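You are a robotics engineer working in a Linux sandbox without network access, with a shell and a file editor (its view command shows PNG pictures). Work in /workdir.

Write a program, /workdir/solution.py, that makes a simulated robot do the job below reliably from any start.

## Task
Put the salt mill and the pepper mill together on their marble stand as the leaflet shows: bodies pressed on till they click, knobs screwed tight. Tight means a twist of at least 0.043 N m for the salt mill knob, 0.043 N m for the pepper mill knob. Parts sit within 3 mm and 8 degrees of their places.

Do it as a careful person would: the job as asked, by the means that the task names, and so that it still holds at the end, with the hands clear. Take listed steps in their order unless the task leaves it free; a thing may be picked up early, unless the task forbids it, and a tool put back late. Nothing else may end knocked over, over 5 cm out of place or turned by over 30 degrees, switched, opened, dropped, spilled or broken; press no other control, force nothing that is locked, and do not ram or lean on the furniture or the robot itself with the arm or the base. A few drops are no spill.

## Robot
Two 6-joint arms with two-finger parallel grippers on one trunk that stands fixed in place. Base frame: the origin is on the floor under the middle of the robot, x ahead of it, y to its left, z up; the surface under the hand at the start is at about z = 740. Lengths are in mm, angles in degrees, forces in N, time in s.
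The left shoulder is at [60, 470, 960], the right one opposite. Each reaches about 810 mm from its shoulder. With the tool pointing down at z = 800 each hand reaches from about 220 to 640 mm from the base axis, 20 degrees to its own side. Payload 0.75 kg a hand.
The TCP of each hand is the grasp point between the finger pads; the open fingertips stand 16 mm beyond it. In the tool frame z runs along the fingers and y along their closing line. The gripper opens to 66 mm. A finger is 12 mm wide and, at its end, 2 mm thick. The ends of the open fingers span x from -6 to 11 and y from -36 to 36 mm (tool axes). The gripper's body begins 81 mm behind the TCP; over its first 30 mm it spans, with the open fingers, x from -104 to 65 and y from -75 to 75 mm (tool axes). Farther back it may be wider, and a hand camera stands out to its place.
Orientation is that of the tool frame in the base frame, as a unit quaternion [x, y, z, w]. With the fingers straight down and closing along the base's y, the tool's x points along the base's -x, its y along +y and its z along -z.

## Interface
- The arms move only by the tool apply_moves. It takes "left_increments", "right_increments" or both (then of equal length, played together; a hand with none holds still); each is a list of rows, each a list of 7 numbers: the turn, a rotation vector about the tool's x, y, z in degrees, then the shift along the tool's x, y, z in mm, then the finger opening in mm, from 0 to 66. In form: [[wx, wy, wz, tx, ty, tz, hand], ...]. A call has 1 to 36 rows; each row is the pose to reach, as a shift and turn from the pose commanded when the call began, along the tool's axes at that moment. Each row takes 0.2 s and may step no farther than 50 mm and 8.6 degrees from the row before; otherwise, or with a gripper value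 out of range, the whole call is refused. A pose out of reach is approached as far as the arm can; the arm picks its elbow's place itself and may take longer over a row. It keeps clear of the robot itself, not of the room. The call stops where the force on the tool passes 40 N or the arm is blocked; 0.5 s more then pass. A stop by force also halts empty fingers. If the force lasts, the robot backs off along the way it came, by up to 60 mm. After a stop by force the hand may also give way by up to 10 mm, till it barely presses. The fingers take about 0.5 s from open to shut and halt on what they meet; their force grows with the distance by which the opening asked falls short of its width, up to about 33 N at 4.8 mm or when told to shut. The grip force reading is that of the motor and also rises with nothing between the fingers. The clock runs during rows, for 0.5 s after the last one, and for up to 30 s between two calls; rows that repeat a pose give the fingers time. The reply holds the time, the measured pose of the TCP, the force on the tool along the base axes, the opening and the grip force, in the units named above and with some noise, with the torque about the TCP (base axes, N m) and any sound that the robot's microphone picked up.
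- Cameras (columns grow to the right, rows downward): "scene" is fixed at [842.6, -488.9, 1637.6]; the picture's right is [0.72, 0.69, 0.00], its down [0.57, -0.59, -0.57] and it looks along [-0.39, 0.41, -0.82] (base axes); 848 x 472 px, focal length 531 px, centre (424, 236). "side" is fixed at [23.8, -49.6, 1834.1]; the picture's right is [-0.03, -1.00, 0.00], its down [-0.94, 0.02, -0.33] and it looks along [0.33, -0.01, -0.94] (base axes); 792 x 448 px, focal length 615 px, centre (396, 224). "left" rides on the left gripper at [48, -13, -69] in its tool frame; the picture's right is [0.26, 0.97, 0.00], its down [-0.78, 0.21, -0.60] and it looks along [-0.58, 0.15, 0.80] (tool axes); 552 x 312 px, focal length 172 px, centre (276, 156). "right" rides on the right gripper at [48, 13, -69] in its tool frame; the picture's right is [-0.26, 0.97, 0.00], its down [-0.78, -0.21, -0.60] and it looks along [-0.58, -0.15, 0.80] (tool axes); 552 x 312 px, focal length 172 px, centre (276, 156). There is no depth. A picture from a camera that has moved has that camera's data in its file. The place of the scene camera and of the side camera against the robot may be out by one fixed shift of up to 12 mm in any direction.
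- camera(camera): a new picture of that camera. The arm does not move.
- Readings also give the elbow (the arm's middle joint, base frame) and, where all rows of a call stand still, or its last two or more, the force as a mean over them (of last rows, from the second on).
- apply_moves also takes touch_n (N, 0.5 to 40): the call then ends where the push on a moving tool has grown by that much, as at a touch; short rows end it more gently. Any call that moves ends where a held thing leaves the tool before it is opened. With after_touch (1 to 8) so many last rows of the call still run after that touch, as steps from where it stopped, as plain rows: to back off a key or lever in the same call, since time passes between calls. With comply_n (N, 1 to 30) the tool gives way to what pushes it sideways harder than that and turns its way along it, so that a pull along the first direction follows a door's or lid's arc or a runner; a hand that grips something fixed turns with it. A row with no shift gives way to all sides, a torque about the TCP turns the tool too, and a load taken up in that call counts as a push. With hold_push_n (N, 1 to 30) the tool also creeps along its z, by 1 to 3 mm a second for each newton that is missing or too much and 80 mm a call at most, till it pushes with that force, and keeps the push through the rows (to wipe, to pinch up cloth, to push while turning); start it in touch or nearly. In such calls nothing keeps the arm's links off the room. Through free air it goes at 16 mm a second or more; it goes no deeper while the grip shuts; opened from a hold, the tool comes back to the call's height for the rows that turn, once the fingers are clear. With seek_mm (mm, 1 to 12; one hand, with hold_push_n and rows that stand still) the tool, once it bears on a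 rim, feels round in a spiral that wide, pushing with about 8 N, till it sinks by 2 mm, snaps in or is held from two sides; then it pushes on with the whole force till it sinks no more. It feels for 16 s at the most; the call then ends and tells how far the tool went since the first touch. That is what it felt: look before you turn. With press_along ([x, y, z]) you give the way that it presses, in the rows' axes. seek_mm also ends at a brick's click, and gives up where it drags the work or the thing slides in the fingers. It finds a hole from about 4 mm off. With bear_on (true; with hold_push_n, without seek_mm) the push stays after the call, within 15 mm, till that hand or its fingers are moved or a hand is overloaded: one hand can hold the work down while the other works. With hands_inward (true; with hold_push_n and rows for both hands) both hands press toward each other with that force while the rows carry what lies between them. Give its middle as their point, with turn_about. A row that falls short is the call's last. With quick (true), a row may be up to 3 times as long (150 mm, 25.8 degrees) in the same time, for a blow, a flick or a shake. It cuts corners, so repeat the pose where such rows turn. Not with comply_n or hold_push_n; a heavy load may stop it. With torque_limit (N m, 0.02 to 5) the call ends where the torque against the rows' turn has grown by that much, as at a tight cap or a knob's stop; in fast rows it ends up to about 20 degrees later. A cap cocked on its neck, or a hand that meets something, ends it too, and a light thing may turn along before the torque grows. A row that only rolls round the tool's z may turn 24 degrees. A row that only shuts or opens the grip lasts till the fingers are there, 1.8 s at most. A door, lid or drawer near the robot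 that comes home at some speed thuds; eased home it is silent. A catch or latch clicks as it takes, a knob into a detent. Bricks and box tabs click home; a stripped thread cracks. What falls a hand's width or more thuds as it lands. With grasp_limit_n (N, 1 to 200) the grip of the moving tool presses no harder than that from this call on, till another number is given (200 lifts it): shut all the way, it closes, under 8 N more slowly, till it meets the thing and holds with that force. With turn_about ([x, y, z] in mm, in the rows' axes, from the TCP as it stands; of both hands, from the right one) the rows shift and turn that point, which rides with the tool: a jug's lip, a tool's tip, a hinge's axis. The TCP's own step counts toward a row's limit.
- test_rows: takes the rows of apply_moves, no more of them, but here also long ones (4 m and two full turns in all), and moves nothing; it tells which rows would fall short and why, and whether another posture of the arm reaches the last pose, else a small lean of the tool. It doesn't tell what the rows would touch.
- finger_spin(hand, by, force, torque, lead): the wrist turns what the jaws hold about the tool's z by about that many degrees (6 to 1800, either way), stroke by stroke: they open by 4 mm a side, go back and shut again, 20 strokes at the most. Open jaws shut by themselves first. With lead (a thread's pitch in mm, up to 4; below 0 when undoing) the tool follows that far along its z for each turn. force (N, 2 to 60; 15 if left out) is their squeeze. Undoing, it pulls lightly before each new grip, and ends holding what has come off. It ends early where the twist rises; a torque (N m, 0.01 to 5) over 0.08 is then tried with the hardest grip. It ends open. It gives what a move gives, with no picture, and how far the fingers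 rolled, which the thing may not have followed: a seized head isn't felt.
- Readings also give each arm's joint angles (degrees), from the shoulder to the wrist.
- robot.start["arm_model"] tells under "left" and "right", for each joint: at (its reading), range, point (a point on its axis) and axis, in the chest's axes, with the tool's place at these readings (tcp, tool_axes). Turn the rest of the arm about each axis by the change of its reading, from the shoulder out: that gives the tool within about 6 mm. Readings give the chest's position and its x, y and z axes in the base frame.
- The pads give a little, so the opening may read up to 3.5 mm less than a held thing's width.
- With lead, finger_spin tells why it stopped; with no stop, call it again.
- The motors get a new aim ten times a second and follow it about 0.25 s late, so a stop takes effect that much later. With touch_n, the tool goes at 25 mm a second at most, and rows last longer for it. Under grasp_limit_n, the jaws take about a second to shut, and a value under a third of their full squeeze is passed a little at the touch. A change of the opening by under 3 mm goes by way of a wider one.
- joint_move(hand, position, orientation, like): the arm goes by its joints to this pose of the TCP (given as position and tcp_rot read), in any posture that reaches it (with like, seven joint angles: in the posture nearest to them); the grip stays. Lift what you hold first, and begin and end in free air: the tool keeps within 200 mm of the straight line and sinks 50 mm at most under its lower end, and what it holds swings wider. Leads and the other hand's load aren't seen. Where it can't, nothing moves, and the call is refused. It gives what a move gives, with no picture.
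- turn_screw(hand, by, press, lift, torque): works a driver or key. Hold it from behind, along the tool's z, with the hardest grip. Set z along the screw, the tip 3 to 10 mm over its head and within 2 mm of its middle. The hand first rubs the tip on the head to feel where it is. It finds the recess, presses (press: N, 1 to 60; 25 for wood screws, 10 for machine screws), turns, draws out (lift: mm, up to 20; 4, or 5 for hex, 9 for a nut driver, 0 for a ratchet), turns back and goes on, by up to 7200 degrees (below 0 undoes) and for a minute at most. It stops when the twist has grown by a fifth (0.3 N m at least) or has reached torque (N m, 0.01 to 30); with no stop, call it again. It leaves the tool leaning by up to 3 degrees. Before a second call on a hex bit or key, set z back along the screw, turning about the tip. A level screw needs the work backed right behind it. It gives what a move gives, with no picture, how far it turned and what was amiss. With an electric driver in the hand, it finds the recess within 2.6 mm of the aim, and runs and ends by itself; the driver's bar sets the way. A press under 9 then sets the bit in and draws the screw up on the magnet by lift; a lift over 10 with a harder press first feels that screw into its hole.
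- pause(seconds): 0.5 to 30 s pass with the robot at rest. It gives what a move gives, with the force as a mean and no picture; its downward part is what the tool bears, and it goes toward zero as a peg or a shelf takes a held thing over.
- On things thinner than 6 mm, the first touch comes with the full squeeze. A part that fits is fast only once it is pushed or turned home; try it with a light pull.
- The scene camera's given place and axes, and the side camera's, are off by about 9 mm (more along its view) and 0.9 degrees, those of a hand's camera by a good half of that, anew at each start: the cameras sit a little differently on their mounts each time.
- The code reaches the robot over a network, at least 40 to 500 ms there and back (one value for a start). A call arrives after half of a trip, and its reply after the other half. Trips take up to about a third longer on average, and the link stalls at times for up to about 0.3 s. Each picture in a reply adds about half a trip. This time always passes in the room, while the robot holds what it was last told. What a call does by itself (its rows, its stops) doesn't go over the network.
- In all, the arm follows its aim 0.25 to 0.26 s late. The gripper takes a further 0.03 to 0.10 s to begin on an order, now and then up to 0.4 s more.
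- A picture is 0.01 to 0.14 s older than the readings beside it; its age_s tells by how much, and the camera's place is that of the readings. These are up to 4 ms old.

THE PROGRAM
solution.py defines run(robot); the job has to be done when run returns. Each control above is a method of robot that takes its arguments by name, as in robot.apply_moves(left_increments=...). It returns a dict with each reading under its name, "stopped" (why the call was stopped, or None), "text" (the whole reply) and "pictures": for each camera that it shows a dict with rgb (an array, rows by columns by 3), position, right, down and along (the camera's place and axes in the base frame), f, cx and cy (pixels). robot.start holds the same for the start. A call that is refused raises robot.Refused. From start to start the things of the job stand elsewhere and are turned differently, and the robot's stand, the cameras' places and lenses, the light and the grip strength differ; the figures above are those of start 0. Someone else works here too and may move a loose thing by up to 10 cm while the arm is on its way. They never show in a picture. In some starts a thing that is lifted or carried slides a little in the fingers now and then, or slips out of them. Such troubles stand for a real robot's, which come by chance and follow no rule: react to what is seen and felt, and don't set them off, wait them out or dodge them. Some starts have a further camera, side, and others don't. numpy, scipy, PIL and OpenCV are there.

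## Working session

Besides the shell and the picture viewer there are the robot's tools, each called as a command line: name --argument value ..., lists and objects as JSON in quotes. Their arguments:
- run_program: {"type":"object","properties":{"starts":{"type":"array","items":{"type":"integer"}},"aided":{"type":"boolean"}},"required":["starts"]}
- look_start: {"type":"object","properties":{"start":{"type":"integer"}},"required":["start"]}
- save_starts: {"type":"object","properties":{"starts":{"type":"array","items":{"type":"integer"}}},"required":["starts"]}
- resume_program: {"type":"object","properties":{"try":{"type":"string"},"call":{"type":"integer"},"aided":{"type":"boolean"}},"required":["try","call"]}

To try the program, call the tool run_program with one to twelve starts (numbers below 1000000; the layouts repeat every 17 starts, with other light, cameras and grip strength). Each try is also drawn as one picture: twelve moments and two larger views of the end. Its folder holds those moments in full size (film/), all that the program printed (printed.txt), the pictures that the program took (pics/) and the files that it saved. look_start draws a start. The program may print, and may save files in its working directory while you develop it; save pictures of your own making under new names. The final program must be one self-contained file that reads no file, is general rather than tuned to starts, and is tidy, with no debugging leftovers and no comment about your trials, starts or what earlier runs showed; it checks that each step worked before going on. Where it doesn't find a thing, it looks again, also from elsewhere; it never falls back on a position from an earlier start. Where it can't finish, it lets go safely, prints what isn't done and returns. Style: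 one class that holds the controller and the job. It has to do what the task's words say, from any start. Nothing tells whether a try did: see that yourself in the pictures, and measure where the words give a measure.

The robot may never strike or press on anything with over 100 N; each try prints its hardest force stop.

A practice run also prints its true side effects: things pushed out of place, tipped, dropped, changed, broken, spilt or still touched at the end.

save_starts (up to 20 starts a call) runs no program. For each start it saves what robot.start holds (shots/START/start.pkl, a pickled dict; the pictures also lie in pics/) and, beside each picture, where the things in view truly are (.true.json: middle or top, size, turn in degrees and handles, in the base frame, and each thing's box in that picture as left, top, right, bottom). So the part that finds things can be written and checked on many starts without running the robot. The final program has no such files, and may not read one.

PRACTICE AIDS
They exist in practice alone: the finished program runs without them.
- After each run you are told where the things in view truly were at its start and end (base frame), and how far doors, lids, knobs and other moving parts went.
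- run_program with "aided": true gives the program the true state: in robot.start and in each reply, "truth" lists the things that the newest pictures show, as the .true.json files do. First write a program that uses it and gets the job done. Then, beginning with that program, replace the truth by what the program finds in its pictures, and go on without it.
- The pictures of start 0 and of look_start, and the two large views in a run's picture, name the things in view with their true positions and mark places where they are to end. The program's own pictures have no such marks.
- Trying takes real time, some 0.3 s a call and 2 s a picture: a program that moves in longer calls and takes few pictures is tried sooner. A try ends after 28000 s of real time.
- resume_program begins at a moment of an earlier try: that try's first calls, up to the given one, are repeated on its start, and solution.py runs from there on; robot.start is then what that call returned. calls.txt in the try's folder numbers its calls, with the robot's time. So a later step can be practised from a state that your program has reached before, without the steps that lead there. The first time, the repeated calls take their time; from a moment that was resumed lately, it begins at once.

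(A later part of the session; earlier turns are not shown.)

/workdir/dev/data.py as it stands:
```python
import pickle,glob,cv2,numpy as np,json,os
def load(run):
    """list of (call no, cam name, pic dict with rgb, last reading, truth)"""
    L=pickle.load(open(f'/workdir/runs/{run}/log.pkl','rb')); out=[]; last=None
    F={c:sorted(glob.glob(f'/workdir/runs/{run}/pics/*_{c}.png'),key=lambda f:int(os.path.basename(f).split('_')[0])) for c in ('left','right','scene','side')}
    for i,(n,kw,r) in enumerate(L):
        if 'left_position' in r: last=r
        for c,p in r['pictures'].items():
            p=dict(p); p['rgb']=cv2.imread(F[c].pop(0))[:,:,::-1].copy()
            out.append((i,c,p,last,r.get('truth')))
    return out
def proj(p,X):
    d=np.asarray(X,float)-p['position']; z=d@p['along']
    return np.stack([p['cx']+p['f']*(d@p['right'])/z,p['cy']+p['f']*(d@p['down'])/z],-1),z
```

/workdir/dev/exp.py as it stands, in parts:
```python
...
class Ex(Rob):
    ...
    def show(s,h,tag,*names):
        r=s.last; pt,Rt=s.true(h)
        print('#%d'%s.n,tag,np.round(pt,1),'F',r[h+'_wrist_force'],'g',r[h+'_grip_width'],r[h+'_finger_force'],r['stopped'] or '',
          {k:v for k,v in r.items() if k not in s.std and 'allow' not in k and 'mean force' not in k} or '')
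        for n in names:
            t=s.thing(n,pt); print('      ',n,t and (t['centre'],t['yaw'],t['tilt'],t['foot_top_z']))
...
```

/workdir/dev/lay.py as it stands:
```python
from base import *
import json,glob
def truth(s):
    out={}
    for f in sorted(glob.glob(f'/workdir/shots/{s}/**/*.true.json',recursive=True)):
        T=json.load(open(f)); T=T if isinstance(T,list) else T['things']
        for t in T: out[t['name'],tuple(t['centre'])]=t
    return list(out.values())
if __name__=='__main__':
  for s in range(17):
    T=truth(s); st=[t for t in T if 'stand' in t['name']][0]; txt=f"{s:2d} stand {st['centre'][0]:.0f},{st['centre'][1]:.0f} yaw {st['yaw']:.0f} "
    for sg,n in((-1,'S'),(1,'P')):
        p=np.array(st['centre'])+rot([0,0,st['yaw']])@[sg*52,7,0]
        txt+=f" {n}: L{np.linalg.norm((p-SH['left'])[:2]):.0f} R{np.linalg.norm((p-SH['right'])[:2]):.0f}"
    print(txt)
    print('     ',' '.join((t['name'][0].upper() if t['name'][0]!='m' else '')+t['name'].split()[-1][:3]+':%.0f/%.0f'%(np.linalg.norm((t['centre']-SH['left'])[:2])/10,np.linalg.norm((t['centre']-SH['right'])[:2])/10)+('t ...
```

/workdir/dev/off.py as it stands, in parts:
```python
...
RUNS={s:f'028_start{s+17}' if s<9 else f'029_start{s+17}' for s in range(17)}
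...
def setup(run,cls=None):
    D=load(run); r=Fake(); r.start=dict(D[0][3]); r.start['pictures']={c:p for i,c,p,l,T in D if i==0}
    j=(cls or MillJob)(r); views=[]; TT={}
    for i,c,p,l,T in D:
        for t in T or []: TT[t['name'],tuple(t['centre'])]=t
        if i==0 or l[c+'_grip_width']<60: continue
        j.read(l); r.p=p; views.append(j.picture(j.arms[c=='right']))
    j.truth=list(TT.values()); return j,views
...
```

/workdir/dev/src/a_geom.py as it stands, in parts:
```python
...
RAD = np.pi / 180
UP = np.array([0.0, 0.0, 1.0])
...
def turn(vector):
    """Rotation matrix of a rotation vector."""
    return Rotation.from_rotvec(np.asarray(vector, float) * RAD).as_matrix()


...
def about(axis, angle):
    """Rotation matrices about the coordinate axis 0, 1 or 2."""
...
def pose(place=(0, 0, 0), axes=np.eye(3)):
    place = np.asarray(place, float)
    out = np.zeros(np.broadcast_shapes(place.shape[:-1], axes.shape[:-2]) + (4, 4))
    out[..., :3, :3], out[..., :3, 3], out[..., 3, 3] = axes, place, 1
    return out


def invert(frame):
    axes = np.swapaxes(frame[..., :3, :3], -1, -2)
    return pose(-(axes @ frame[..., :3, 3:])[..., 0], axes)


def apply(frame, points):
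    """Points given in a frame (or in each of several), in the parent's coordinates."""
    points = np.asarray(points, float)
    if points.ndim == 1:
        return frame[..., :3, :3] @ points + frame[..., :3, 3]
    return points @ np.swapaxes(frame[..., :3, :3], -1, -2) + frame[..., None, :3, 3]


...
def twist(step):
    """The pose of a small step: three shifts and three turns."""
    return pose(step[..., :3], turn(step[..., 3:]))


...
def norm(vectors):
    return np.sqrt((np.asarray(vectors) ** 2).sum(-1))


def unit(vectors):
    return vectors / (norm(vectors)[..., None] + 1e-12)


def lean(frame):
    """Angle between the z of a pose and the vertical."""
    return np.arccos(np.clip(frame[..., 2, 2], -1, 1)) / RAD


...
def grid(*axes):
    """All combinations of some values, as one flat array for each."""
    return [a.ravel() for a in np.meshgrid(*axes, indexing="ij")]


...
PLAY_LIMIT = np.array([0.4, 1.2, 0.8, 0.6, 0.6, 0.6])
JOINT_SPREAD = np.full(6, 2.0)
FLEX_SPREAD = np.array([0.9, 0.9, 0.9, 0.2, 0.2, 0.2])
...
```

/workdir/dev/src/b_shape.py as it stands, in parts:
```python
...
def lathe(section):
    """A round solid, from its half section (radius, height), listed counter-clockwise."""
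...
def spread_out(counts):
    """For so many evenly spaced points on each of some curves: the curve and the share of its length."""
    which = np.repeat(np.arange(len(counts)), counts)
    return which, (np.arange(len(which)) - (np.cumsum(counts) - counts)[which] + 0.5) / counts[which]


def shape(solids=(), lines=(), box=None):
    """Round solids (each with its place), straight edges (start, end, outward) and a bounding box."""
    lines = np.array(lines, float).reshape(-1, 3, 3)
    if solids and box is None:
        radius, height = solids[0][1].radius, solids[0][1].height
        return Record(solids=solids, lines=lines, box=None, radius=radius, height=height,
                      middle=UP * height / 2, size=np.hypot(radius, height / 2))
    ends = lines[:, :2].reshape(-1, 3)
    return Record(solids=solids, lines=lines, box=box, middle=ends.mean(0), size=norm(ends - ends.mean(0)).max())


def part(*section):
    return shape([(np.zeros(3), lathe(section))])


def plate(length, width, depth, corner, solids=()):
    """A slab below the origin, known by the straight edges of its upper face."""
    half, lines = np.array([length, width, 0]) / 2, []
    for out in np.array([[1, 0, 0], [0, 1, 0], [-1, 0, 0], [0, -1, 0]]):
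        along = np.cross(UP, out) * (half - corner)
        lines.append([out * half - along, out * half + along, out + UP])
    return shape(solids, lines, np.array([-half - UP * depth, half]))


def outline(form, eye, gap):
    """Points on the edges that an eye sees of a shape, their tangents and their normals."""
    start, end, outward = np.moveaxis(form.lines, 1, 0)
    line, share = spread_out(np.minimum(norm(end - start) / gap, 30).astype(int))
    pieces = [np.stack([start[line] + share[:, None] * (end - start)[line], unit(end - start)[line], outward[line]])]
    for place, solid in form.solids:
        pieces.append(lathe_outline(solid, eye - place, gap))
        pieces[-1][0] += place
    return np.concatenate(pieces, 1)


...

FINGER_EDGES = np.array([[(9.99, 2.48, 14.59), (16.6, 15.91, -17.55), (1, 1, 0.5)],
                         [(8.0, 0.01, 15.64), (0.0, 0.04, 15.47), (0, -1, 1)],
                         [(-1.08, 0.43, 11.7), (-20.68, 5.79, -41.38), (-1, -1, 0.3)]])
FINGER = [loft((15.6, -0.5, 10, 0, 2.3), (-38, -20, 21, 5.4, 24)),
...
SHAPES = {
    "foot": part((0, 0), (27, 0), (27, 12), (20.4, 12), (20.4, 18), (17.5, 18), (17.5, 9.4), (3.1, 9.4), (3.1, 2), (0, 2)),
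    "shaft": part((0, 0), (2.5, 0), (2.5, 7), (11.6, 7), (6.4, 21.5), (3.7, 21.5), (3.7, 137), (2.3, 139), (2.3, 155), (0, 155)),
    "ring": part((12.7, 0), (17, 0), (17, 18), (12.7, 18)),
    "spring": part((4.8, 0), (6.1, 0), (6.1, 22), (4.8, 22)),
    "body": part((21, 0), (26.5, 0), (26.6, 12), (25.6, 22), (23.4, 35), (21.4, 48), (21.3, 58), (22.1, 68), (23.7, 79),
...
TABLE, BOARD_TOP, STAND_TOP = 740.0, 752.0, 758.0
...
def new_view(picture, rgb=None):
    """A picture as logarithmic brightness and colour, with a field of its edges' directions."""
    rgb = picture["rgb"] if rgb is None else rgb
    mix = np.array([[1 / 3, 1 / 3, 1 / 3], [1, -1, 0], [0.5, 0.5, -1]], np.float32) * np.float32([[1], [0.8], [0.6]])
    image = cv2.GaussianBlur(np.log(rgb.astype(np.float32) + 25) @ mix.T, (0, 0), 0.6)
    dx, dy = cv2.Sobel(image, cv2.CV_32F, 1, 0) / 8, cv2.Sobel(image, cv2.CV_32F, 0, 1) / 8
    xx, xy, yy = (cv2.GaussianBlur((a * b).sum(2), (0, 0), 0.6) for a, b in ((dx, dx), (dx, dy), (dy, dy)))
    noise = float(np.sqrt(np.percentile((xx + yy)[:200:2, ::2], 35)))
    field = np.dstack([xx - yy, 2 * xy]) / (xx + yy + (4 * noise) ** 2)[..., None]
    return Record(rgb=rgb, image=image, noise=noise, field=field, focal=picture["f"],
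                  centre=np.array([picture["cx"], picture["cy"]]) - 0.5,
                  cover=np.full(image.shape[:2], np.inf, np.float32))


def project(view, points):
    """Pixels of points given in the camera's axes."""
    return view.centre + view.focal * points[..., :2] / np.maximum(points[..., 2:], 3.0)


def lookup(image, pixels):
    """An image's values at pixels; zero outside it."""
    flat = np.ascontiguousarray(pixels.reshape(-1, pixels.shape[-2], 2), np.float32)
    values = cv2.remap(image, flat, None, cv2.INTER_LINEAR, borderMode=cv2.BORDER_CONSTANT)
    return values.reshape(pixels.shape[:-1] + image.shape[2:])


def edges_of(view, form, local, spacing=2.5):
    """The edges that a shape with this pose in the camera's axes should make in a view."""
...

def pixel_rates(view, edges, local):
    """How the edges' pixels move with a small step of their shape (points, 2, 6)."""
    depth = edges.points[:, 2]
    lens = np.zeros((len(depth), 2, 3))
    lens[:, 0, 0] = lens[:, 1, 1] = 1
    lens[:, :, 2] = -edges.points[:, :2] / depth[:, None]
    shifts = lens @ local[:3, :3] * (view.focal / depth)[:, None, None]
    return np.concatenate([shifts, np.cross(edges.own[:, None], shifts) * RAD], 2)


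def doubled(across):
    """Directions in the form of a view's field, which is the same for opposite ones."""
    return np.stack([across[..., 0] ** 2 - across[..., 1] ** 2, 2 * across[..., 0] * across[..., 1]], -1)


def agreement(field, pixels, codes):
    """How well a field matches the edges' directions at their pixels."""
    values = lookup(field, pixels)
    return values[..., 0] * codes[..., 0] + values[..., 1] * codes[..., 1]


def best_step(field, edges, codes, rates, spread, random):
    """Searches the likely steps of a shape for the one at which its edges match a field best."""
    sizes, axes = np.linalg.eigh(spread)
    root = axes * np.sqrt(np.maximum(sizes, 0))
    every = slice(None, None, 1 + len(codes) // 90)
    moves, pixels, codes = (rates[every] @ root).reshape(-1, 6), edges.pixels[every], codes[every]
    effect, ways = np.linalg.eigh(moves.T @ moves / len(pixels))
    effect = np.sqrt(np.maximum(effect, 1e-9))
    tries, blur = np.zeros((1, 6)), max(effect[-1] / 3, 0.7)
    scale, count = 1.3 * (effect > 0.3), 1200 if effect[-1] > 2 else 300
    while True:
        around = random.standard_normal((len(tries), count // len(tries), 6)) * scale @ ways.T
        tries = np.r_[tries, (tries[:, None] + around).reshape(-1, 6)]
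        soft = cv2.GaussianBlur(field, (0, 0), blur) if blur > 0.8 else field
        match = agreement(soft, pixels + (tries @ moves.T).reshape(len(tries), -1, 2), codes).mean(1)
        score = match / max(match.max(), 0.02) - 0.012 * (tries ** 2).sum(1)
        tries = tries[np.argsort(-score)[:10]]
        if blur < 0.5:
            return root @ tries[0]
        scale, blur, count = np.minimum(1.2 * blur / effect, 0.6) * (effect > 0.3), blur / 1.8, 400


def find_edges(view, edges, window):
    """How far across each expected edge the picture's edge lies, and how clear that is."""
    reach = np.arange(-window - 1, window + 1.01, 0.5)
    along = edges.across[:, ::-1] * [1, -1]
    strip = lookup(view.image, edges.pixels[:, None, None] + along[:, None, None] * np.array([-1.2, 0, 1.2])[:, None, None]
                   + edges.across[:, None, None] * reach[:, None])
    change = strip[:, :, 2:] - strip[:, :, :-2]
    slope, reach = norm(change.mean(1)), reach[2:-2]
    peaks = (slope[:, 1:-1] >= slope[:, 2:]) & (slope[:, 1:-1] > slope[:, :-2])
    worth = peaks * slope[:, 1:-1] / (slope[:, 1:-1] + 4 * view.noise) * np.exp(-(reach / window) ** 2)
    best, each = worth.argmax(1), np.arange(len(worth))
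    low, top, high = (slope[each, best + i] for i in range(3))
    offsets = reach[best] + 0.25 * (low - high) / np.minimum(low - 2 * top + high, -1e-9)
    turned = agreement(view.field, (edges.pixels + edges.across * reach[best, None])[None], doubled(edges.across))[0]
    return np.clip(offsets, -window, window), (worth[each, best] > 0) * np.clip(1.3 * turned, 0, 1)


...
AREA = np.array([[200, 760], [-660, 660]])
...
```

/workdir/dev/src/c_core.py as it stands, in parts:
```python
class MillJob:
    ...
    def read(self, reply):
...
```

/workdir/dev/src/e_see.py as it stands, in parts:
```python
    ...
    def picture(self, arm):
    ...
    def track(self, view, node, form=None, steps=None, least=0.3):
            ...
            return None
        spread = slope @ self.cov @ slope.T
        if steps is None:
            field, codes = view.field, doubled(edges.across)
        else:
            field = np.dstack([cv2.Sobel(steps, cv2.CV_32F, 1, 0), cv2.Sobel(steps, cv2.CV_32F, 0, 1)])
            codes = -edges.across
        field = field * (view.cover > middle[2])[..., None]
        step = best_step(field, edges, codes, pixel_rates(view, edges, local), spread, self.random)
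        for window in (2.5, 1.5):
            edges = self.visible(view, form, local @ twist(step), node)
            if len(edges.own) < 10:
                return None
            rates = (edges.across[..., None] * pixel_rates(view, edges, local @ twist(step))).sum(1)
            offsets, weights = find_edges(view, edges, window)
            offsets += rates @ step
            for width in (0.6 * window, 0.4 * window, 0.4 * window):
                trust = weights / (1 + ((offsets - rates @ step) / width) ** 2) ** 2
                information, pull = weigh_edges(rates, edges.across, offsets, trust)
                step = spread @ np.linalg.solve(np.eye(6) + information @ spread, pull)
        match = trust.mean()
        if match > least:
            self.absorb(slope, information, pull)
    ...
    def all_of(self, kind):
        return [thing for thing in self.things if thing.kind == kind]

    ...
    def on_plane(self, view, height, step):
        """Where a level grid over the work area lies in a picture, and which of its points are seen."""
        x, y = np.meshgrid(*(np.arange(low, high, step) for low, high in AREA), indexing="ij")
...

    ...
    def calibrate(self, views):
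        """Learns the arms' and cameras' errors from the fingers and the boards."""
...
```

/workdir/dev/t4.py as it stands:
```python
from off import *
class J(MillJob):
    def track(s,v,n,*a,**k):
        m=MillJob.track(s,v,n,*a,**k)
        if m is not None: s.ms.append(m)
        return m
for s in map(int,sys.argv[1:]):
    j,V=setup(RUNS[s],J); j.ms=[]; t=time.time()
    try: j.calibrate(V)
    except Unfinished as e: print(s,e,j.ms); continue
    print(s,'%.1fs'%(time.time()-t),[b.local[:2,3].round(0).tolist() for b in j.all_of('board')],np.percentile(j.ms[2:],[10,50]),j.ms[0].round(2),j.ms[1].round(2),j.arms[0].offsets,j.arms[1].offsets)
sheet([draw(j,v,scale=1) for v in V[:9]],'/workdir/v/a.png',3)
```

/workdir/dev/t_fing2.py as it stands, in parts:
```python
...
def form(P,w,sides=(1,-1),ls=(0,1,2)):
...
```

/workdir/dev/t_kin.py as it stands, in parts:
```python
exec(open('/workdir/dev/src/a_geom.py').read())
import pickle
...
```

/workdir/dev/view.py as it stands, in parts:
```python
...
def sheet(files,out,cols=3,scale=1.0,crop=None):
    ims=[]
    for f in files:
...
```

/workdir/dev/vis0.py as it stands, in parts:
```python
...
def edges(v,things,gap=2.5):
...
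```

```bash
cd /workdir/dev; python - <<'EOF'
import re
s=open('src/b_shape.py').read()
i=s.index('def pixel_rates'); j=s.index('def doubled')
s=s[:i]+'''def point_rates(edges, local):
    """How the edges' points move before the camera with a small step of their shape (points, 3, 6)."""
    shifts = np.broadcast_to(local[:3, :3], (len(edges.own), 3, 3))
    return np.concatenate([shifts, np.cross(edges.own[:, None], shifts) * RAD], 2)


def pixel_rates(view, points, rates):
    """The same for their pixels (points, 2, 6)."""
    depth = points[:, 2, None, None]
    return (rates[:, :2] - points[:, :2, None] / depth * rates[:, 2:]) * view.focal / depth


'''+s[j:]
i=s.index('def best_step'); j=s.index('def find_edges')
s=s[:i]+'''def best_step(view, field, points, codes, rates, spread, random):
    """Searches the likely steps of a shape for the one at which its edges match a field best."""
    sizes, axes = np.linalg.eigh(spread)
    root = axes * np.sqrt(np.maximum(sizes, 0))
    every = slice(None, None, 1 + len(codes) // 90)
    moves, points, codes = rates[every] @ root, points[every], codes[every]
    shifts = pixel_rates(view, points, moves).reshape(-1, 6)
    effect, ways = np.linalg.eigh(shifts.T @ shifts / len(points))
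    effect = np.sqrt(np.maximum(effect, 1e-9))
    tries, blur = np.zeros((1, 6)), max(effect[-1] / 3, 0.7)
    scale, count = 1.3 * (effect > 0.3), 1500 if effect[-1] > 2 else 300
    while True:
        around = random.standard_normal((len(tries), count // len(tries), 6)) * scale @ ways.T
        tries = np.r_[tries, (tries[:, None] + around).reshape(-1, 6)]
        soft = cv2.GaussianBlur(field, (0, 0), blur) if blur > 0.8 else field
        pixels = project(view, points + (tries @ moves.reshape(-1, 6).T).reshape(len(tries), -1, 3))
        match = agreement(soft, pixels, codes).mean(1)
        score = match / max(match.max(), 0.02) - 0.012 * (tries ** 2).sum(1)
        tries = tries[np.argsort(-score)[:10]]
        if blur < 0.5:
            return root @ tries[0]
        scale, blur, count = np.minimum(1.2 * blur / effect, 0.6) * (effect > 0.3), blur / 1.6, 500


'''+s[j:]
s=s.replace('''    """Round solids (each with its place), straight edges (start, end, outward) and a bounding box."""
    lines = np.array(lines, float).reshape(-1, 3, 3)''','''    """Round solids, each with its place; straight edges; and a bounding box.

    An edge is its start, its end, the way out of the shape, and the way that an eye must lie to see it.
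    """
    lines = np.array(lines, float).reshape(-1, 4, 3)''')
s=s.replace('''    """A slab below the origin, known by the straight edges of its upper face."""''','''    """A slab below the origin, with rounded corners."""''')
s=s.replace('''        lines.append([out * half - along, out * half + along, out + UP])
''','''        ends = np.array([out * half - along, out * half + along])
        lines += [[*ends, out + UP, UP], [*(ends - UP * depth), out - UP, out - 0.3 * UP]]
''')
s=s.replace('''    start, end, outward = np.moveaxis(form.lines, 1, 0)
    line, share = spread_out(np.minimum(norm(end - start) / gap, 30).astype(int))''','''    start, end, outward, facing = np.moveaxis(form.lines, 1, 0)
    seen = ((eye - start) * facing).sum(1) >= 0
    line, share = spread_out(seen * np.minimum(norm(end - start) / gap, 30).astype(int))''')
s=s.replace('''(1, 1, 0.5)],''','''(1, 1, 0.5), (0, 0, 0)],''').replace('''(0, -1, 1)],''','''(0, -1, 1), (0, 0, 0)],''').replace('''(-1, -1, 0.3)]])''','''(-1, -1, 0.3), (0, 0, 0)]])''')
open('src/b_shape.py','w').write(s)
s=open('src/e_see.py').read()
s=s.replace("best_step(field, edges, codes, pixel_rates(view, edges, local), spread, self.random)","best_step(view, field, edges.points, codes, point_rates(edges, local), spread, self.random)")
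s=s.replace("            rates = (edges.across[..., None] * pixel_rates(view, edges, local @ twist(step))).sum(1)\n","            rates = pixel_rates(view, edges.points, point_rates(edges, local @ twist(step)))\n            rates = (edges.across[..., None] * rates).sum(1)\n")
open('src/e_see.py','w').write(s)
s=open('src/a_geom.py').read()
s=s.replace("JOINT_SPREAD = np.full(6, 2.0)","JOINT_SPREAD = np.array([1.3, 0.7, 0.8, 2.3, 1.6, 2.3])")
open('src/a_geom.py','w').write(s)
EOF
python t4.py 0 1 2 3 4 5 6 7 8 9 10 11 12 13 14 15 16
```

```text
0 0.9s [[447.0, 226.0], [447.0, -312.0]] [0.24 0.63] 0.87 0.94 [ 0.19 -0.08  0.21 -0.56  1.14  1.7 ] [ 0.8   0.27 -0.48 -1.98  1.77  2.84]
1 0.8s [[453.0, 272.0], [453.0, -264.0]] [0.25 0.6 ] 0.83 0.97 [ 0.39 -0.49  0.4  -1.17 -0.29  0.43] [ 0.43  0.45 -0.72 -1.53  0.5  -2.25]
2 0.8s [[448.0, -314.0], [448.0, 225.0]] [0.3 0.5] 0.95 0.96 [-0.89  0.27 -0.24  2.36  1.48 -2.8 ] [ 0.08  0.06 -0.22 -0.04  1.56  2.46]
3 0.9s [[453.0, 219.0], [452.0, -311.0]] [0.38 0.58] 0.96 0.91 [-0.44  0.02 -0.33  0.31 -0.09  0.17] [-0.11 -0.1   0.15  0.9  -0.68 -2.63]
4 1.0s [[447.0, -218.0], [454.0, 320.0]] [0.3  0.61] 0.97 0.83 [-2.34  0.11 -0.11  4.87 -0.58 -4.43] [-1.34 -0.02  0.15  2.43  1.78  1.53]
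5 0.7s [[449.0, -212.0], [448.0, 311.0]] [0.24 0.58] 0.9 0.92 [-0.23  0.21 -0.34 -0.23  0.82 -2.13] [-0.54  0.07 -0.4   2.31  1.03 -2.69]
6 0.6s [[403.0, 272.0], [404.0, -259.0]] [0.39 0.6 ] 0.96 0.82 [ 0.38 -0.02 -0.09 -0.81  0.45 -1.74] [-0.78 -0.42  0.37  3.67 -0.98  0.48]
7 1.0s [[449.0, 320.0], [448.0, -217.0]] [0.37 0.58] 0.93 0.96 [ 0.15 -0.29  0.44 -0.73  0.6   0.9 ] [ 0.73  0.07 -0.2  -2.55  1.51  0.05]
8 1.0s [[448.0, -163.0], [450.0, 372.0]] [0.32 0.54] 0.96 0.86 [-2.39  0.04 -0.14  4.37 -1.43 -0.38] [-0.93  0.24 -0.28  2.03  1.78  2.46]
9 1.0s [[443.0, 332.0], [457.0, -234.0]] [0.3  0.61] 0.89 0.98 [ 1.04 -0.4   0.33 -1.91  1.79  2.43] [-0.06 -0.13  0.39  0.74 -0.4   5.93]
10 0.7s [[450.0, 225.0], [455.0, -308.0]] [0.34 0.55] 0.97 0.94 [-1.2   0.06 -0.02  3.17  0.14 -1.18] [ 1.59  0.32 -0.64 -1.75 -1.17 -1.81]
11 0.7s [[401.0, -216.0], [403.0, 321.0]] [0.26 0.63] 0.95 0.9 [ 1.02 -0.31  0.1  -3.02  0.46  1.72] [-0.9  -0.13  0.13  2.11  0.77  0.21]
12 0.7s [[400.0, -314.0], [393.0, 223.0]] [0.27 0.55] 0.85 0.89 [-1.16  0.14 -0.23  3.06  0.67  0.52] [ 0.16 -0.07 -0.14 -0.69  1.04  2.15]
13 0.7s [[451.0, 228.0], [458.0, -310.0]] [0.33 0.58] 0.9 0.96 [-0.16  0.13 -0.33  2.15  1.09 -2.34] [ 0.76  0.37 -0.86 -0.81 -0.93  0.33]
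14 0.7s [[453.0, 370.0], [448.0, -169.0]] [0.28 0.55] 0.87 0.79 [-0.22 -0.04 -0.38 -1.11  0.26 -0.41] [ 0.15 -0.36  0.75 -1.37  0.46 -4.38]
15 0.8s [[455.0, 216.0], [449.0, -316.0]] [0.24 0.55] 0.93 0.68 [-0.15 -0.15 -0.19 -1.93 -1.02  2.52] [ 0.16  0.38 -0.48 -1.65  1.39  2.97]
16 0.7s [[497.0, 275.0], [502.0, -257.0]] [0.23 0.58] 0.82 0.97 [-0.46  0.05 -0.26  1.25  1.77 -2.12] [-0.32  0.28 -0.67  2.31 -0.25  0.53]
```

```bash
cd /workdir/dev; cat > t6.py <<'EOF'
from off import *
ims=[]
for s in map(int,sys.argv[1:]):
    j,V=setup(RUNS[s]); j.calibrate(V); A=0;N=1e-3;C=0
    for v in V:
        f=cv2.GaussianBlur(v.field,(0,0),2.5); e=cv2.GaussianBlur(norm(v.field),(0,0),2.5); iso=(e-norm(f)).astype(np.float32)
        px,seen=j.on_plane(v,757,2)
        A=A+lookup(iso,px)*seen; N=N+seen; C=C+lookup(v.rgb.astype(np.float32),px)*seen[...,None]
    im=cv2.applyColorMap(np.clip(A/N*700,0,255).astype(np.uint8),cv2.COLORMAP_JET)
    for t in j.truth:
        c=(np.array(t['centre'][:2])-AREA[:,0])/2; cv2.putText(im,t['name'].split()[-1][:2],(int(c[1])+8,int(c[0])-8),0,.35,(255,255,255),1)
    ims+=[(C/N[...,None]).astype(np.uint8)[:,:,::-1],im]
ims.append(cv2.applyColorMap((N*25).clip(0,255).astype(np.uint8),cv2.COLORMAP_JET))
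sheet(ims,'/workdir/v/a.png',2)
EOF
python t6.py 3 10 11
```

```text
(no output)
```

View /workdir/v/a.png

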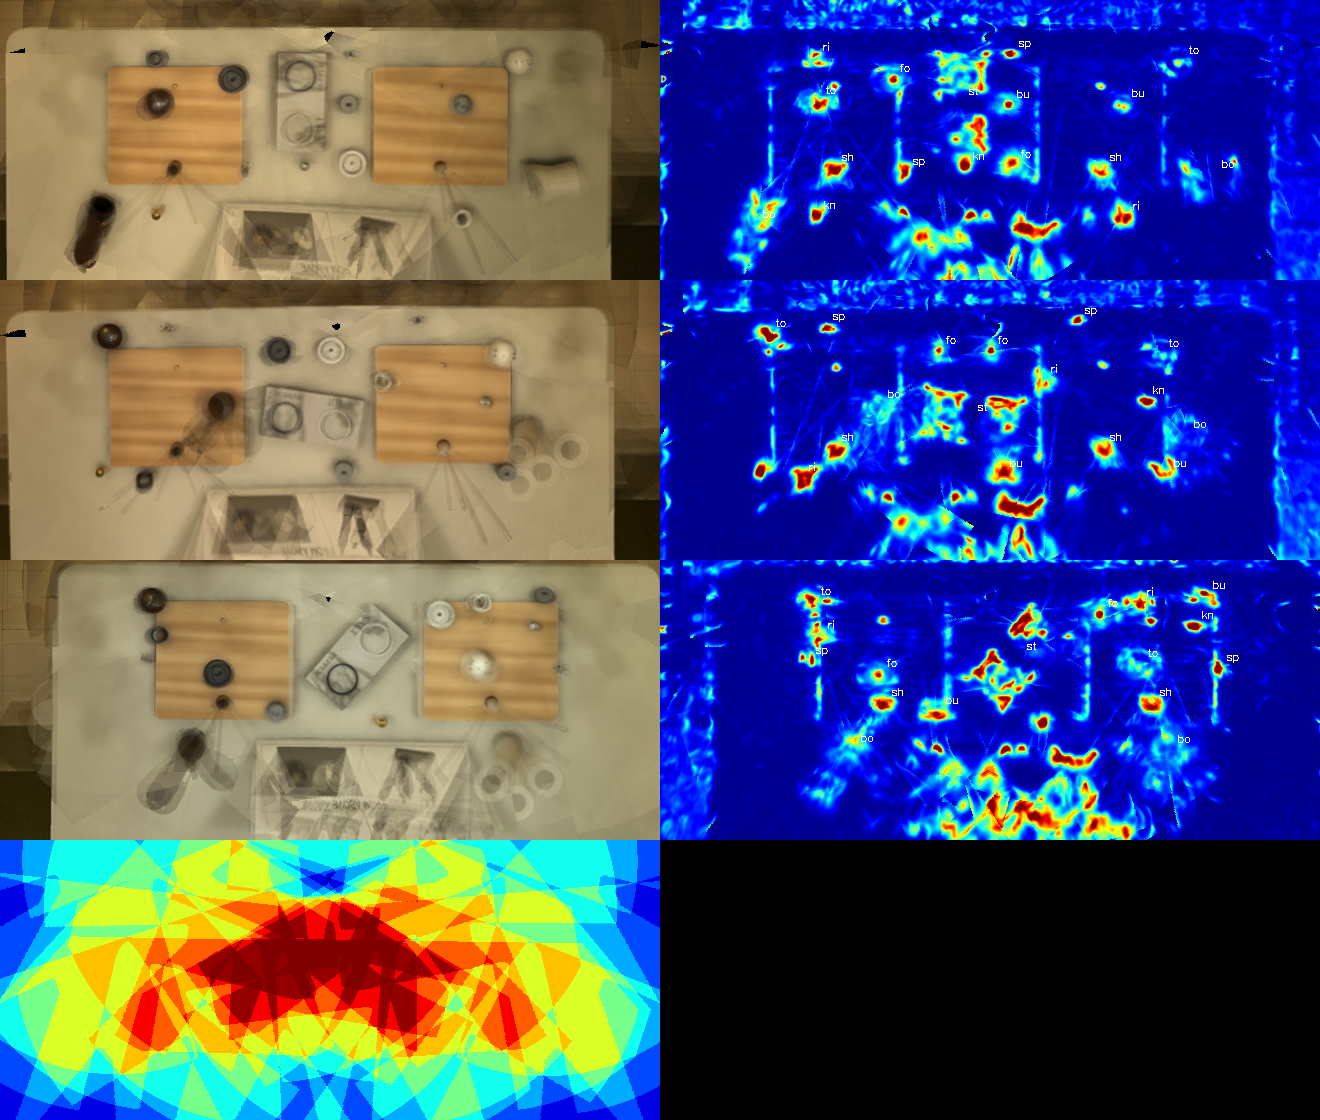

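```bash
cd /workdir/dev; cat >> src/e_see.py <<'EOF'
    # ------------------------------------------------------------ finding

    def clearance_from(self, thing, points):
        """Distance of points from a thing's box or bounding cylinder; below 0 inside it."""
        own, form = apply(invert(self.frame(thing)), points), thing.form
        if form.box is None:
            out = np.stack([norm(own[..., :2]) - np.interp(own[..., 2], *form.girth),
                            np.abs(own[..., 2] - form.height / 2) - form.height / 2], -1)
        else:
            out = np.abs(own - form.box.mean(0)) - (form.box[1] - form.box[0]) / 2
        return norm(np.maximum(out, 0)) + np.minimum(out.max(-1), 0)

    def ground(self, places):
        """Height of the surface at some places, and how far each is from a step in it."""
        height, margin = np.full(len(places), TABLE), np.full(len(places), 99.0)
        for slab in self.all_of("board") + self.all_of("stand"):
            frame = self.frame(slab)
            out = (np.abs((places[:, :2] - frame[:2, 3]) @ frame[:2, :2]) - slab.form.box[1, :2]).max(1)
            height[out < 0], margin = frame[2, 3], np.minimum(margin, np.abs(out))
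        return height, margin

    def resting(self, form, places, tilts):
        """Poses of a part with its middle over some places, tilted about level axes, on what lies there."""
        axes = turn(np.c_[tilts, np.zeros(len(tilts))])
        sine, cosine = norm(axes[:, :2, 2]), axes[:, 2, 2]
        corners = form.solids[0][1].corners
        lowest = (cosine[:, None] * corners[:, 1] - sine[:, None] * corners[:, 0]).min(1)
        origins = places - axes[:, :2, 2] * form.height / 2
        foot = origins + np.where((sine < 0.9)[:, None], unit(axes[:, :2, 2]) * form.radius * (sine > 0.1)[:, None],
                                  places - origins)
        return pose(np.c_[origins, self.ground(foot)[0] - lowest], axes)

    def explain(self, views, things):
        """Takes known things out of the pictures, so that the search for others ignores them."""
        for view in views:
            if not hasattr(view, "free"):
                view.free = cv2.erode(np.isinf(view.cover).astype(np.uint8), np.ones((3, 3)), borderValue=0)
            for thing in things:
                local = invert(view.camera) @ self.frame(thing)
                for corners in thing.form.hulls:
                    points = apply(local, corners)
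                    if points[:, 2].min() > 10:
                        hull = cv2.convexHull(np.round(project(view, points) * 4).astype(np.int32))
                        cv2.fillConvexPoly(view.free, hull, 0, shift=2)
                        cv2.polylines(view.free, [hull], True, 0, 3, shift=2)
            view.clues = {}

    def unexplained(self, views):
        """A 2 mm map of how far each place is from edges that run every way, as those of a part do."""
        total, count = 0, 0.5
        for view in views:
            field = view.field * view.free[..., None]
            mixed = cv2.GaussianBlur(norm(field), (0, 0), 2.5) - norm(cv2.GaussianBlur(field, (0, 0), 2.5))
            pixels, seen = self.on_plane(view, BOARD_TOP + 4, 2)
            free = lookup(view.free, pixels) * seen
            total, count = total + lookup(mixed, pixels) * free, count + free
        return 2 * cv2.distanceTransform((total / count < 0.05).astype(np.uint8), cv2.DIST_L2, 3)

    def match(self, views, form, frames, blur):
        """How well a shape's edges show in the pictures at poses close to one another, and how many show."""
        total, count = np.zeros(len(frames)), np.zeros(len(frames))
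        typical = frames[norm(frames[:, :3, 3] - frames[:, :3, 3].mean(0)).argmin()]
        for view in views:
            back = invert(view.camera)
            middle = apply(back @ typical, form.middle)
            if middle[2] < 50 or norm(middle) > 480 + form.size or np.any(
                    np.abs(middle[:2]) > middle[2] * view.centre / view.focal + form.size + 30):
                continue
            if blur not in view.clues:
                clues = np.dstack([view.field * view.free[..., None], view.free, view.free]).astype(np.float32)
                view.clues[blur] = cv2.GaussianBlur(clues, (0, 0), blur) if blur else clues
            edges = edges_of(view, form, back @ typical, 2.5 + 2 * blur)
            points = apply((back @ frames).astype(np.float32), edges.own.astype(np.float32))
            values = lookup(view.clues[blur], project(view, points))
            codes = doubled(edges.across).astype(np.float32)
            total += values[..., 0] @ codes[:, 0] + values[..., 1] @ codes[:, 1]
            count += values[..., 2].sum(1)
        return total / (count + 25 / (1 + blur)), count

    def polish(self, views, form, frames_of, guess, spread, blurs):
        """Improves the numbers that give a pose by trying others around them."""
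        for blur in blurs:
            tries = guess + np.r_[0 * guess[None], self.random.standard_normal((120, len(guess))) * spread]
            frames = frames_of(tries)
            match, count = self.match(views, form, frames, blur)
            best = match.argmax()
            guess, spread = tries[best], spread * 0.55
        return Record(form=form, frame=frames[best], guess=guess, match=match[best], count=count[best])

    def candidates(self, views, form, distance, tilts, most):
        """The best poses of a round part among the places that are still unexplained."""
        step = float(np.clip(form.size / 6, 2.5, 6))
        blur = 1 if step < 4 else 2
        places = np.stack(grid(*(np.arange(low, high - 2, step) for low, high in AREA)), 1)
        cells = ((places - AREA[:, 0]) / 2).astype(int)
        places = places[distance[cells[:, 0], cells[:, 1]] < 0.5 * form.size]
        tiles = np.unique(places // 90, axis=0, return_inverse=True)[1].ravel()
        rows = []
        for tile in np.unique(tiles):
            for tilt in tilts:
                here = places[tiles == tile]
                if 5 < norm(tilt) < 70:
                    here = here[self.ground(here)[1] < form.radius + 2]
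                if len(here):
                    guesses = np.c_[here, np.tile(tilt, (len(here), 1))]
                    rows.append(np.c_[guesses, self.match(views, form, self.resting(form, here, guesses[:, 2:]), blur)[0]])
        rows = np.concatenate(rows) if rows else np.zeros((0, 5))
        found = []
        while len(rows) and len(found) < most:
            guess = rows[rows[:, 4].argmax(), :4]
            rows = rows[(norm(rows[:, :2] - guess[:2]) > 0.6 * form.size) | (norm(rows[:, 2:4] - guess[2:]) > 100)]
            loose = norm(guess[2:]) > 0 or self.ground(guess[None, :2])[1][0] < form.radius
            found.append(self.polish(views, form, lambda tries: self.resting(form, tries[:, :2], tries[:, 2:]), guess,
                                     np.array([0.6 * step] * 2 + [8.0 * loose] * 2), (1, 1, 0, 0)))
        return found

EOF
python - <<'EOF'
s=open('/workdir/dev/src/b_shape.py').read()
i=s.index('    if solids and box is None:'); j=s.index('def plate(')
s=s[:i]+'''    ends = lines[:, :2].reshape(-1, 3)
    return Record(solids=solids, lines=lines, box=box, hulls=[ends], middle=ends.mean(0),
                  size=norm(ends - ends.mean(0)).max())


def part(*section):
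    """A shape that is one round solid. Its girth is the outer radius at each height."""
    solid = lathe(section)
    heights = np.arange(0.25, solid.height, 0.5)
    radii = np.array([np.nonzero(solid.husk[int(4 * z + 8)])[0].max() / 4 - 0.75 for z in heights])
    levels = np.unique(solid.corners[:, 1])
    circle = about(2, np.arange(0, 360, 20))[:, :, 0]
    hulls = [np.concatenate([circle * np.interp(z + inward, heights, radii) + UP * z for z, inward in ((low, 1), (high, -1))])
             for low, high in zip(levels, levels[1:])]
    return Record(solids=[(np.zeros(3), solid)], lines=np.zeros((0, 4, 3)), box=None, hulls=hulls,
                  radius=solid.radius, height=solid.height, girth=(heights, radii),
                  middle=UP * solid.height / 2, size=np.hypot(solid.radius, solid.height / 2))


'''+s[j:]
s=s.replace("return view.centre + view.focal * points[..., :2] / np.maximum(points[..., 2:], 3.0)","return view.centre + points[..., :2] * (view.focal / np.maximum(points[..., 2:], 3.0))")
s=s.replace('centre=np.array([picture["cx"], picture["cy"]]) - 0.5','centre=np.float32([picture["cx"], picture["cy"]]) - 0.5').replace('focal=picture["f"]','focal=float(picture["f"])')
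open('/workdir/dev/src/b_shape.py','w').write(s)
s=open('/workdir/dev/src/a_geom.py').read()
s=s.replace('''    points = np.asarray(points, float)
    if points.ndim == 1:''','''    points = np.asarray(points)
    if points.ndim == 1:''')
open('/workdir/dev/src/a_geom.py','w').write(s)
EOF
cat > t7.py <<'EOF'
from off import *
for s in map(int,sys.argv[1:]):
    j,V=setup(RUNS[s]); j.calibrate(V); j.explain(V,[]); D=j.unexplained(V); print('start',s,(D<1).mean())
    for k in ('body','shaft','foot','top','bush','ring','knob','spring'):
        t=time.time(); C=j.candidates(V,SHAPES[k],D,np.zeros((1,2)),5); txt=''
        for c in sorted(C,key=lambda c:-c.match):
            m=apply(c.frame,c.form.middle); n=min(j.truth,key=lambda t:norm(t['centre'][:2]-m[:2])); d=norm(n['centre']-m)
            txt+=' | %.2f %4d %s%s %2.0f t%.0f/%d'%(c.match,c.count,n['name'][0],n['name'].split()[-1][:3],d,lean(c.frame),n['tilt'])
        print('%-6s %.1fs'%(k,time.time()-t),txt)
EOF
python t7.py 10 11
```

```text
start 10 0.2050865800865801
body   1.4s  | 0.76  819 pbod  4 t0/0 | 0.59  710 sbod  4 t0/0 | 0.37  672 pfoo 41 t0/0 | 0.29  457 ptop 33 t0/0 | 0.22  709 sfoo 41 t0/0
shaft  1.4s  | 0.51  511 psha  6 t0/0 | 0.49  530 ssha  5 t0/0 | 0.22  347 mbus 135 t0/0 | 0.20  200 mspr 117 t0/0 | 0.18  407 mbus 97 t0/0
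foot   1.0s  | 0.74  940 pfoo  3 t0/0 | 0.64 1028 sfoo  3 t0/0 | 0.51  646 ptop  9 t0/0 | 0.38 1318 msta 46 t0/0 | 0.38 1356 srin 10 t17/0
top    0.6s  | 0.79  213 ptop  5 t3/0 | 0.58  300 pfoo  9 t0/0 | 0.57  431 msta 50 t0/0 | 0.50  335 sfoo  8 t0/0 | 0.43  404 msta 56 t0/0
bush   0.9s  | 0.59  363 sfoo  3 t0/0 | 0.57  328 pfoo  6 t0/0 | 0.49  236 mbus  6 t0/0 | 0.48  499 srin  7 t21/0 | 0.45  210 ptop 10 t0/0
ring   0.8s  | 0.66  618 srin  4 t4/0 | 0.44  418 pfoo  5 t0/0 | 0.43  496 sfoo  4 t0/0 | 0.41  262 mbus  7 t0/0 | 0.38  263 ptop  8 t0/0
knob   0.6s  | 0.59  188 skno  4 t0/0 | 0.57  112 prin 85 t0/90 | 0.39   62 mspr  4 t0/0 | 0.37  124 mspr  4 t0/0 | 0.33   82 ptop 12 t0/0
spring 0.6s  | 0.46  137 prin 84 t0/90 | 0.42  211 skno  4 t0/0 | 0.37  148 mspr  4 t0/0 | 0.31   67 mspr  4 t0/0 | 0.28  101 ptop 11 t0/0
start 11 0.23649891774891774
body   1.1s  | 0.81  571 pbod  4 t0/0 | 0.74  714 sbod  1 t0/0 | 0.31 1037 pfoo 41 t0/0 | 0.28  739 sfoo 45 t8/0 | 0.27  585 ptop 29 t5/18
shaft  0.9s  | 0.59  578 psha  4 t0/0 | 0.47  494 ssha  3 t0/0 | 0.26  520 pbod 51 t0/0 | 0.22  401 mbus 177 t0/0 | 0.19  308 msta 242 t0/0
foot   0.9s  | 0.80 1485 pfoo  3 t0/0 | 0.65  972 sfoo  2 t1/0 | 0.48  802 ptop  5 t13/18 | 0.44 1171 stop  9 t0/0 | 0.41 1499 msta 58 t0/0
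top    0.6s  | 0.74  275 ptop  4 t22/18 | 0.70  371 stop  2 t0/0 | 0.67  485 msta 53 t0/0 | 0.60  473 pfoo  9 t0/0 | 0.57  321 sfoo 10 t4/0
bush   0.7s  | 0.70  492 pfoo  4 t0/0 | 0.65  521 mbus  3 t0/0 | 0.57  331 srin  4 t22/0 | 0.54  330 sfoo  3 t0/0 | 0.50  322 prin  8 t32/0
ring   0.7s  | 0.68  369 srin  1 t3/0 | 0.68  391 prin  4 t9/0 | 0.53  649 pfoo  4 t0/0 | 0.46  631 mbus  3 t0/0 | 0.46  280 mbus  4 t9/34
knob   0.6s  | 0.62  150 skno  2 t0/0 | 0.61  193 msta 140 t0/0 | 0.49  106 srin  3 t27/0 | 0.39  164 psha 70 t0/0 | 0.39  162 mspr  2 t9/0
spring 0.6s  | 0.50  174 skno  3 t0/0 | 0.44  177 mspr  1 t4/0 | 0.37  107 mbus  7 t0/34 | 0.36  125 srin  4 t27/0 | 0.32  246 msta 139 t0/0
```

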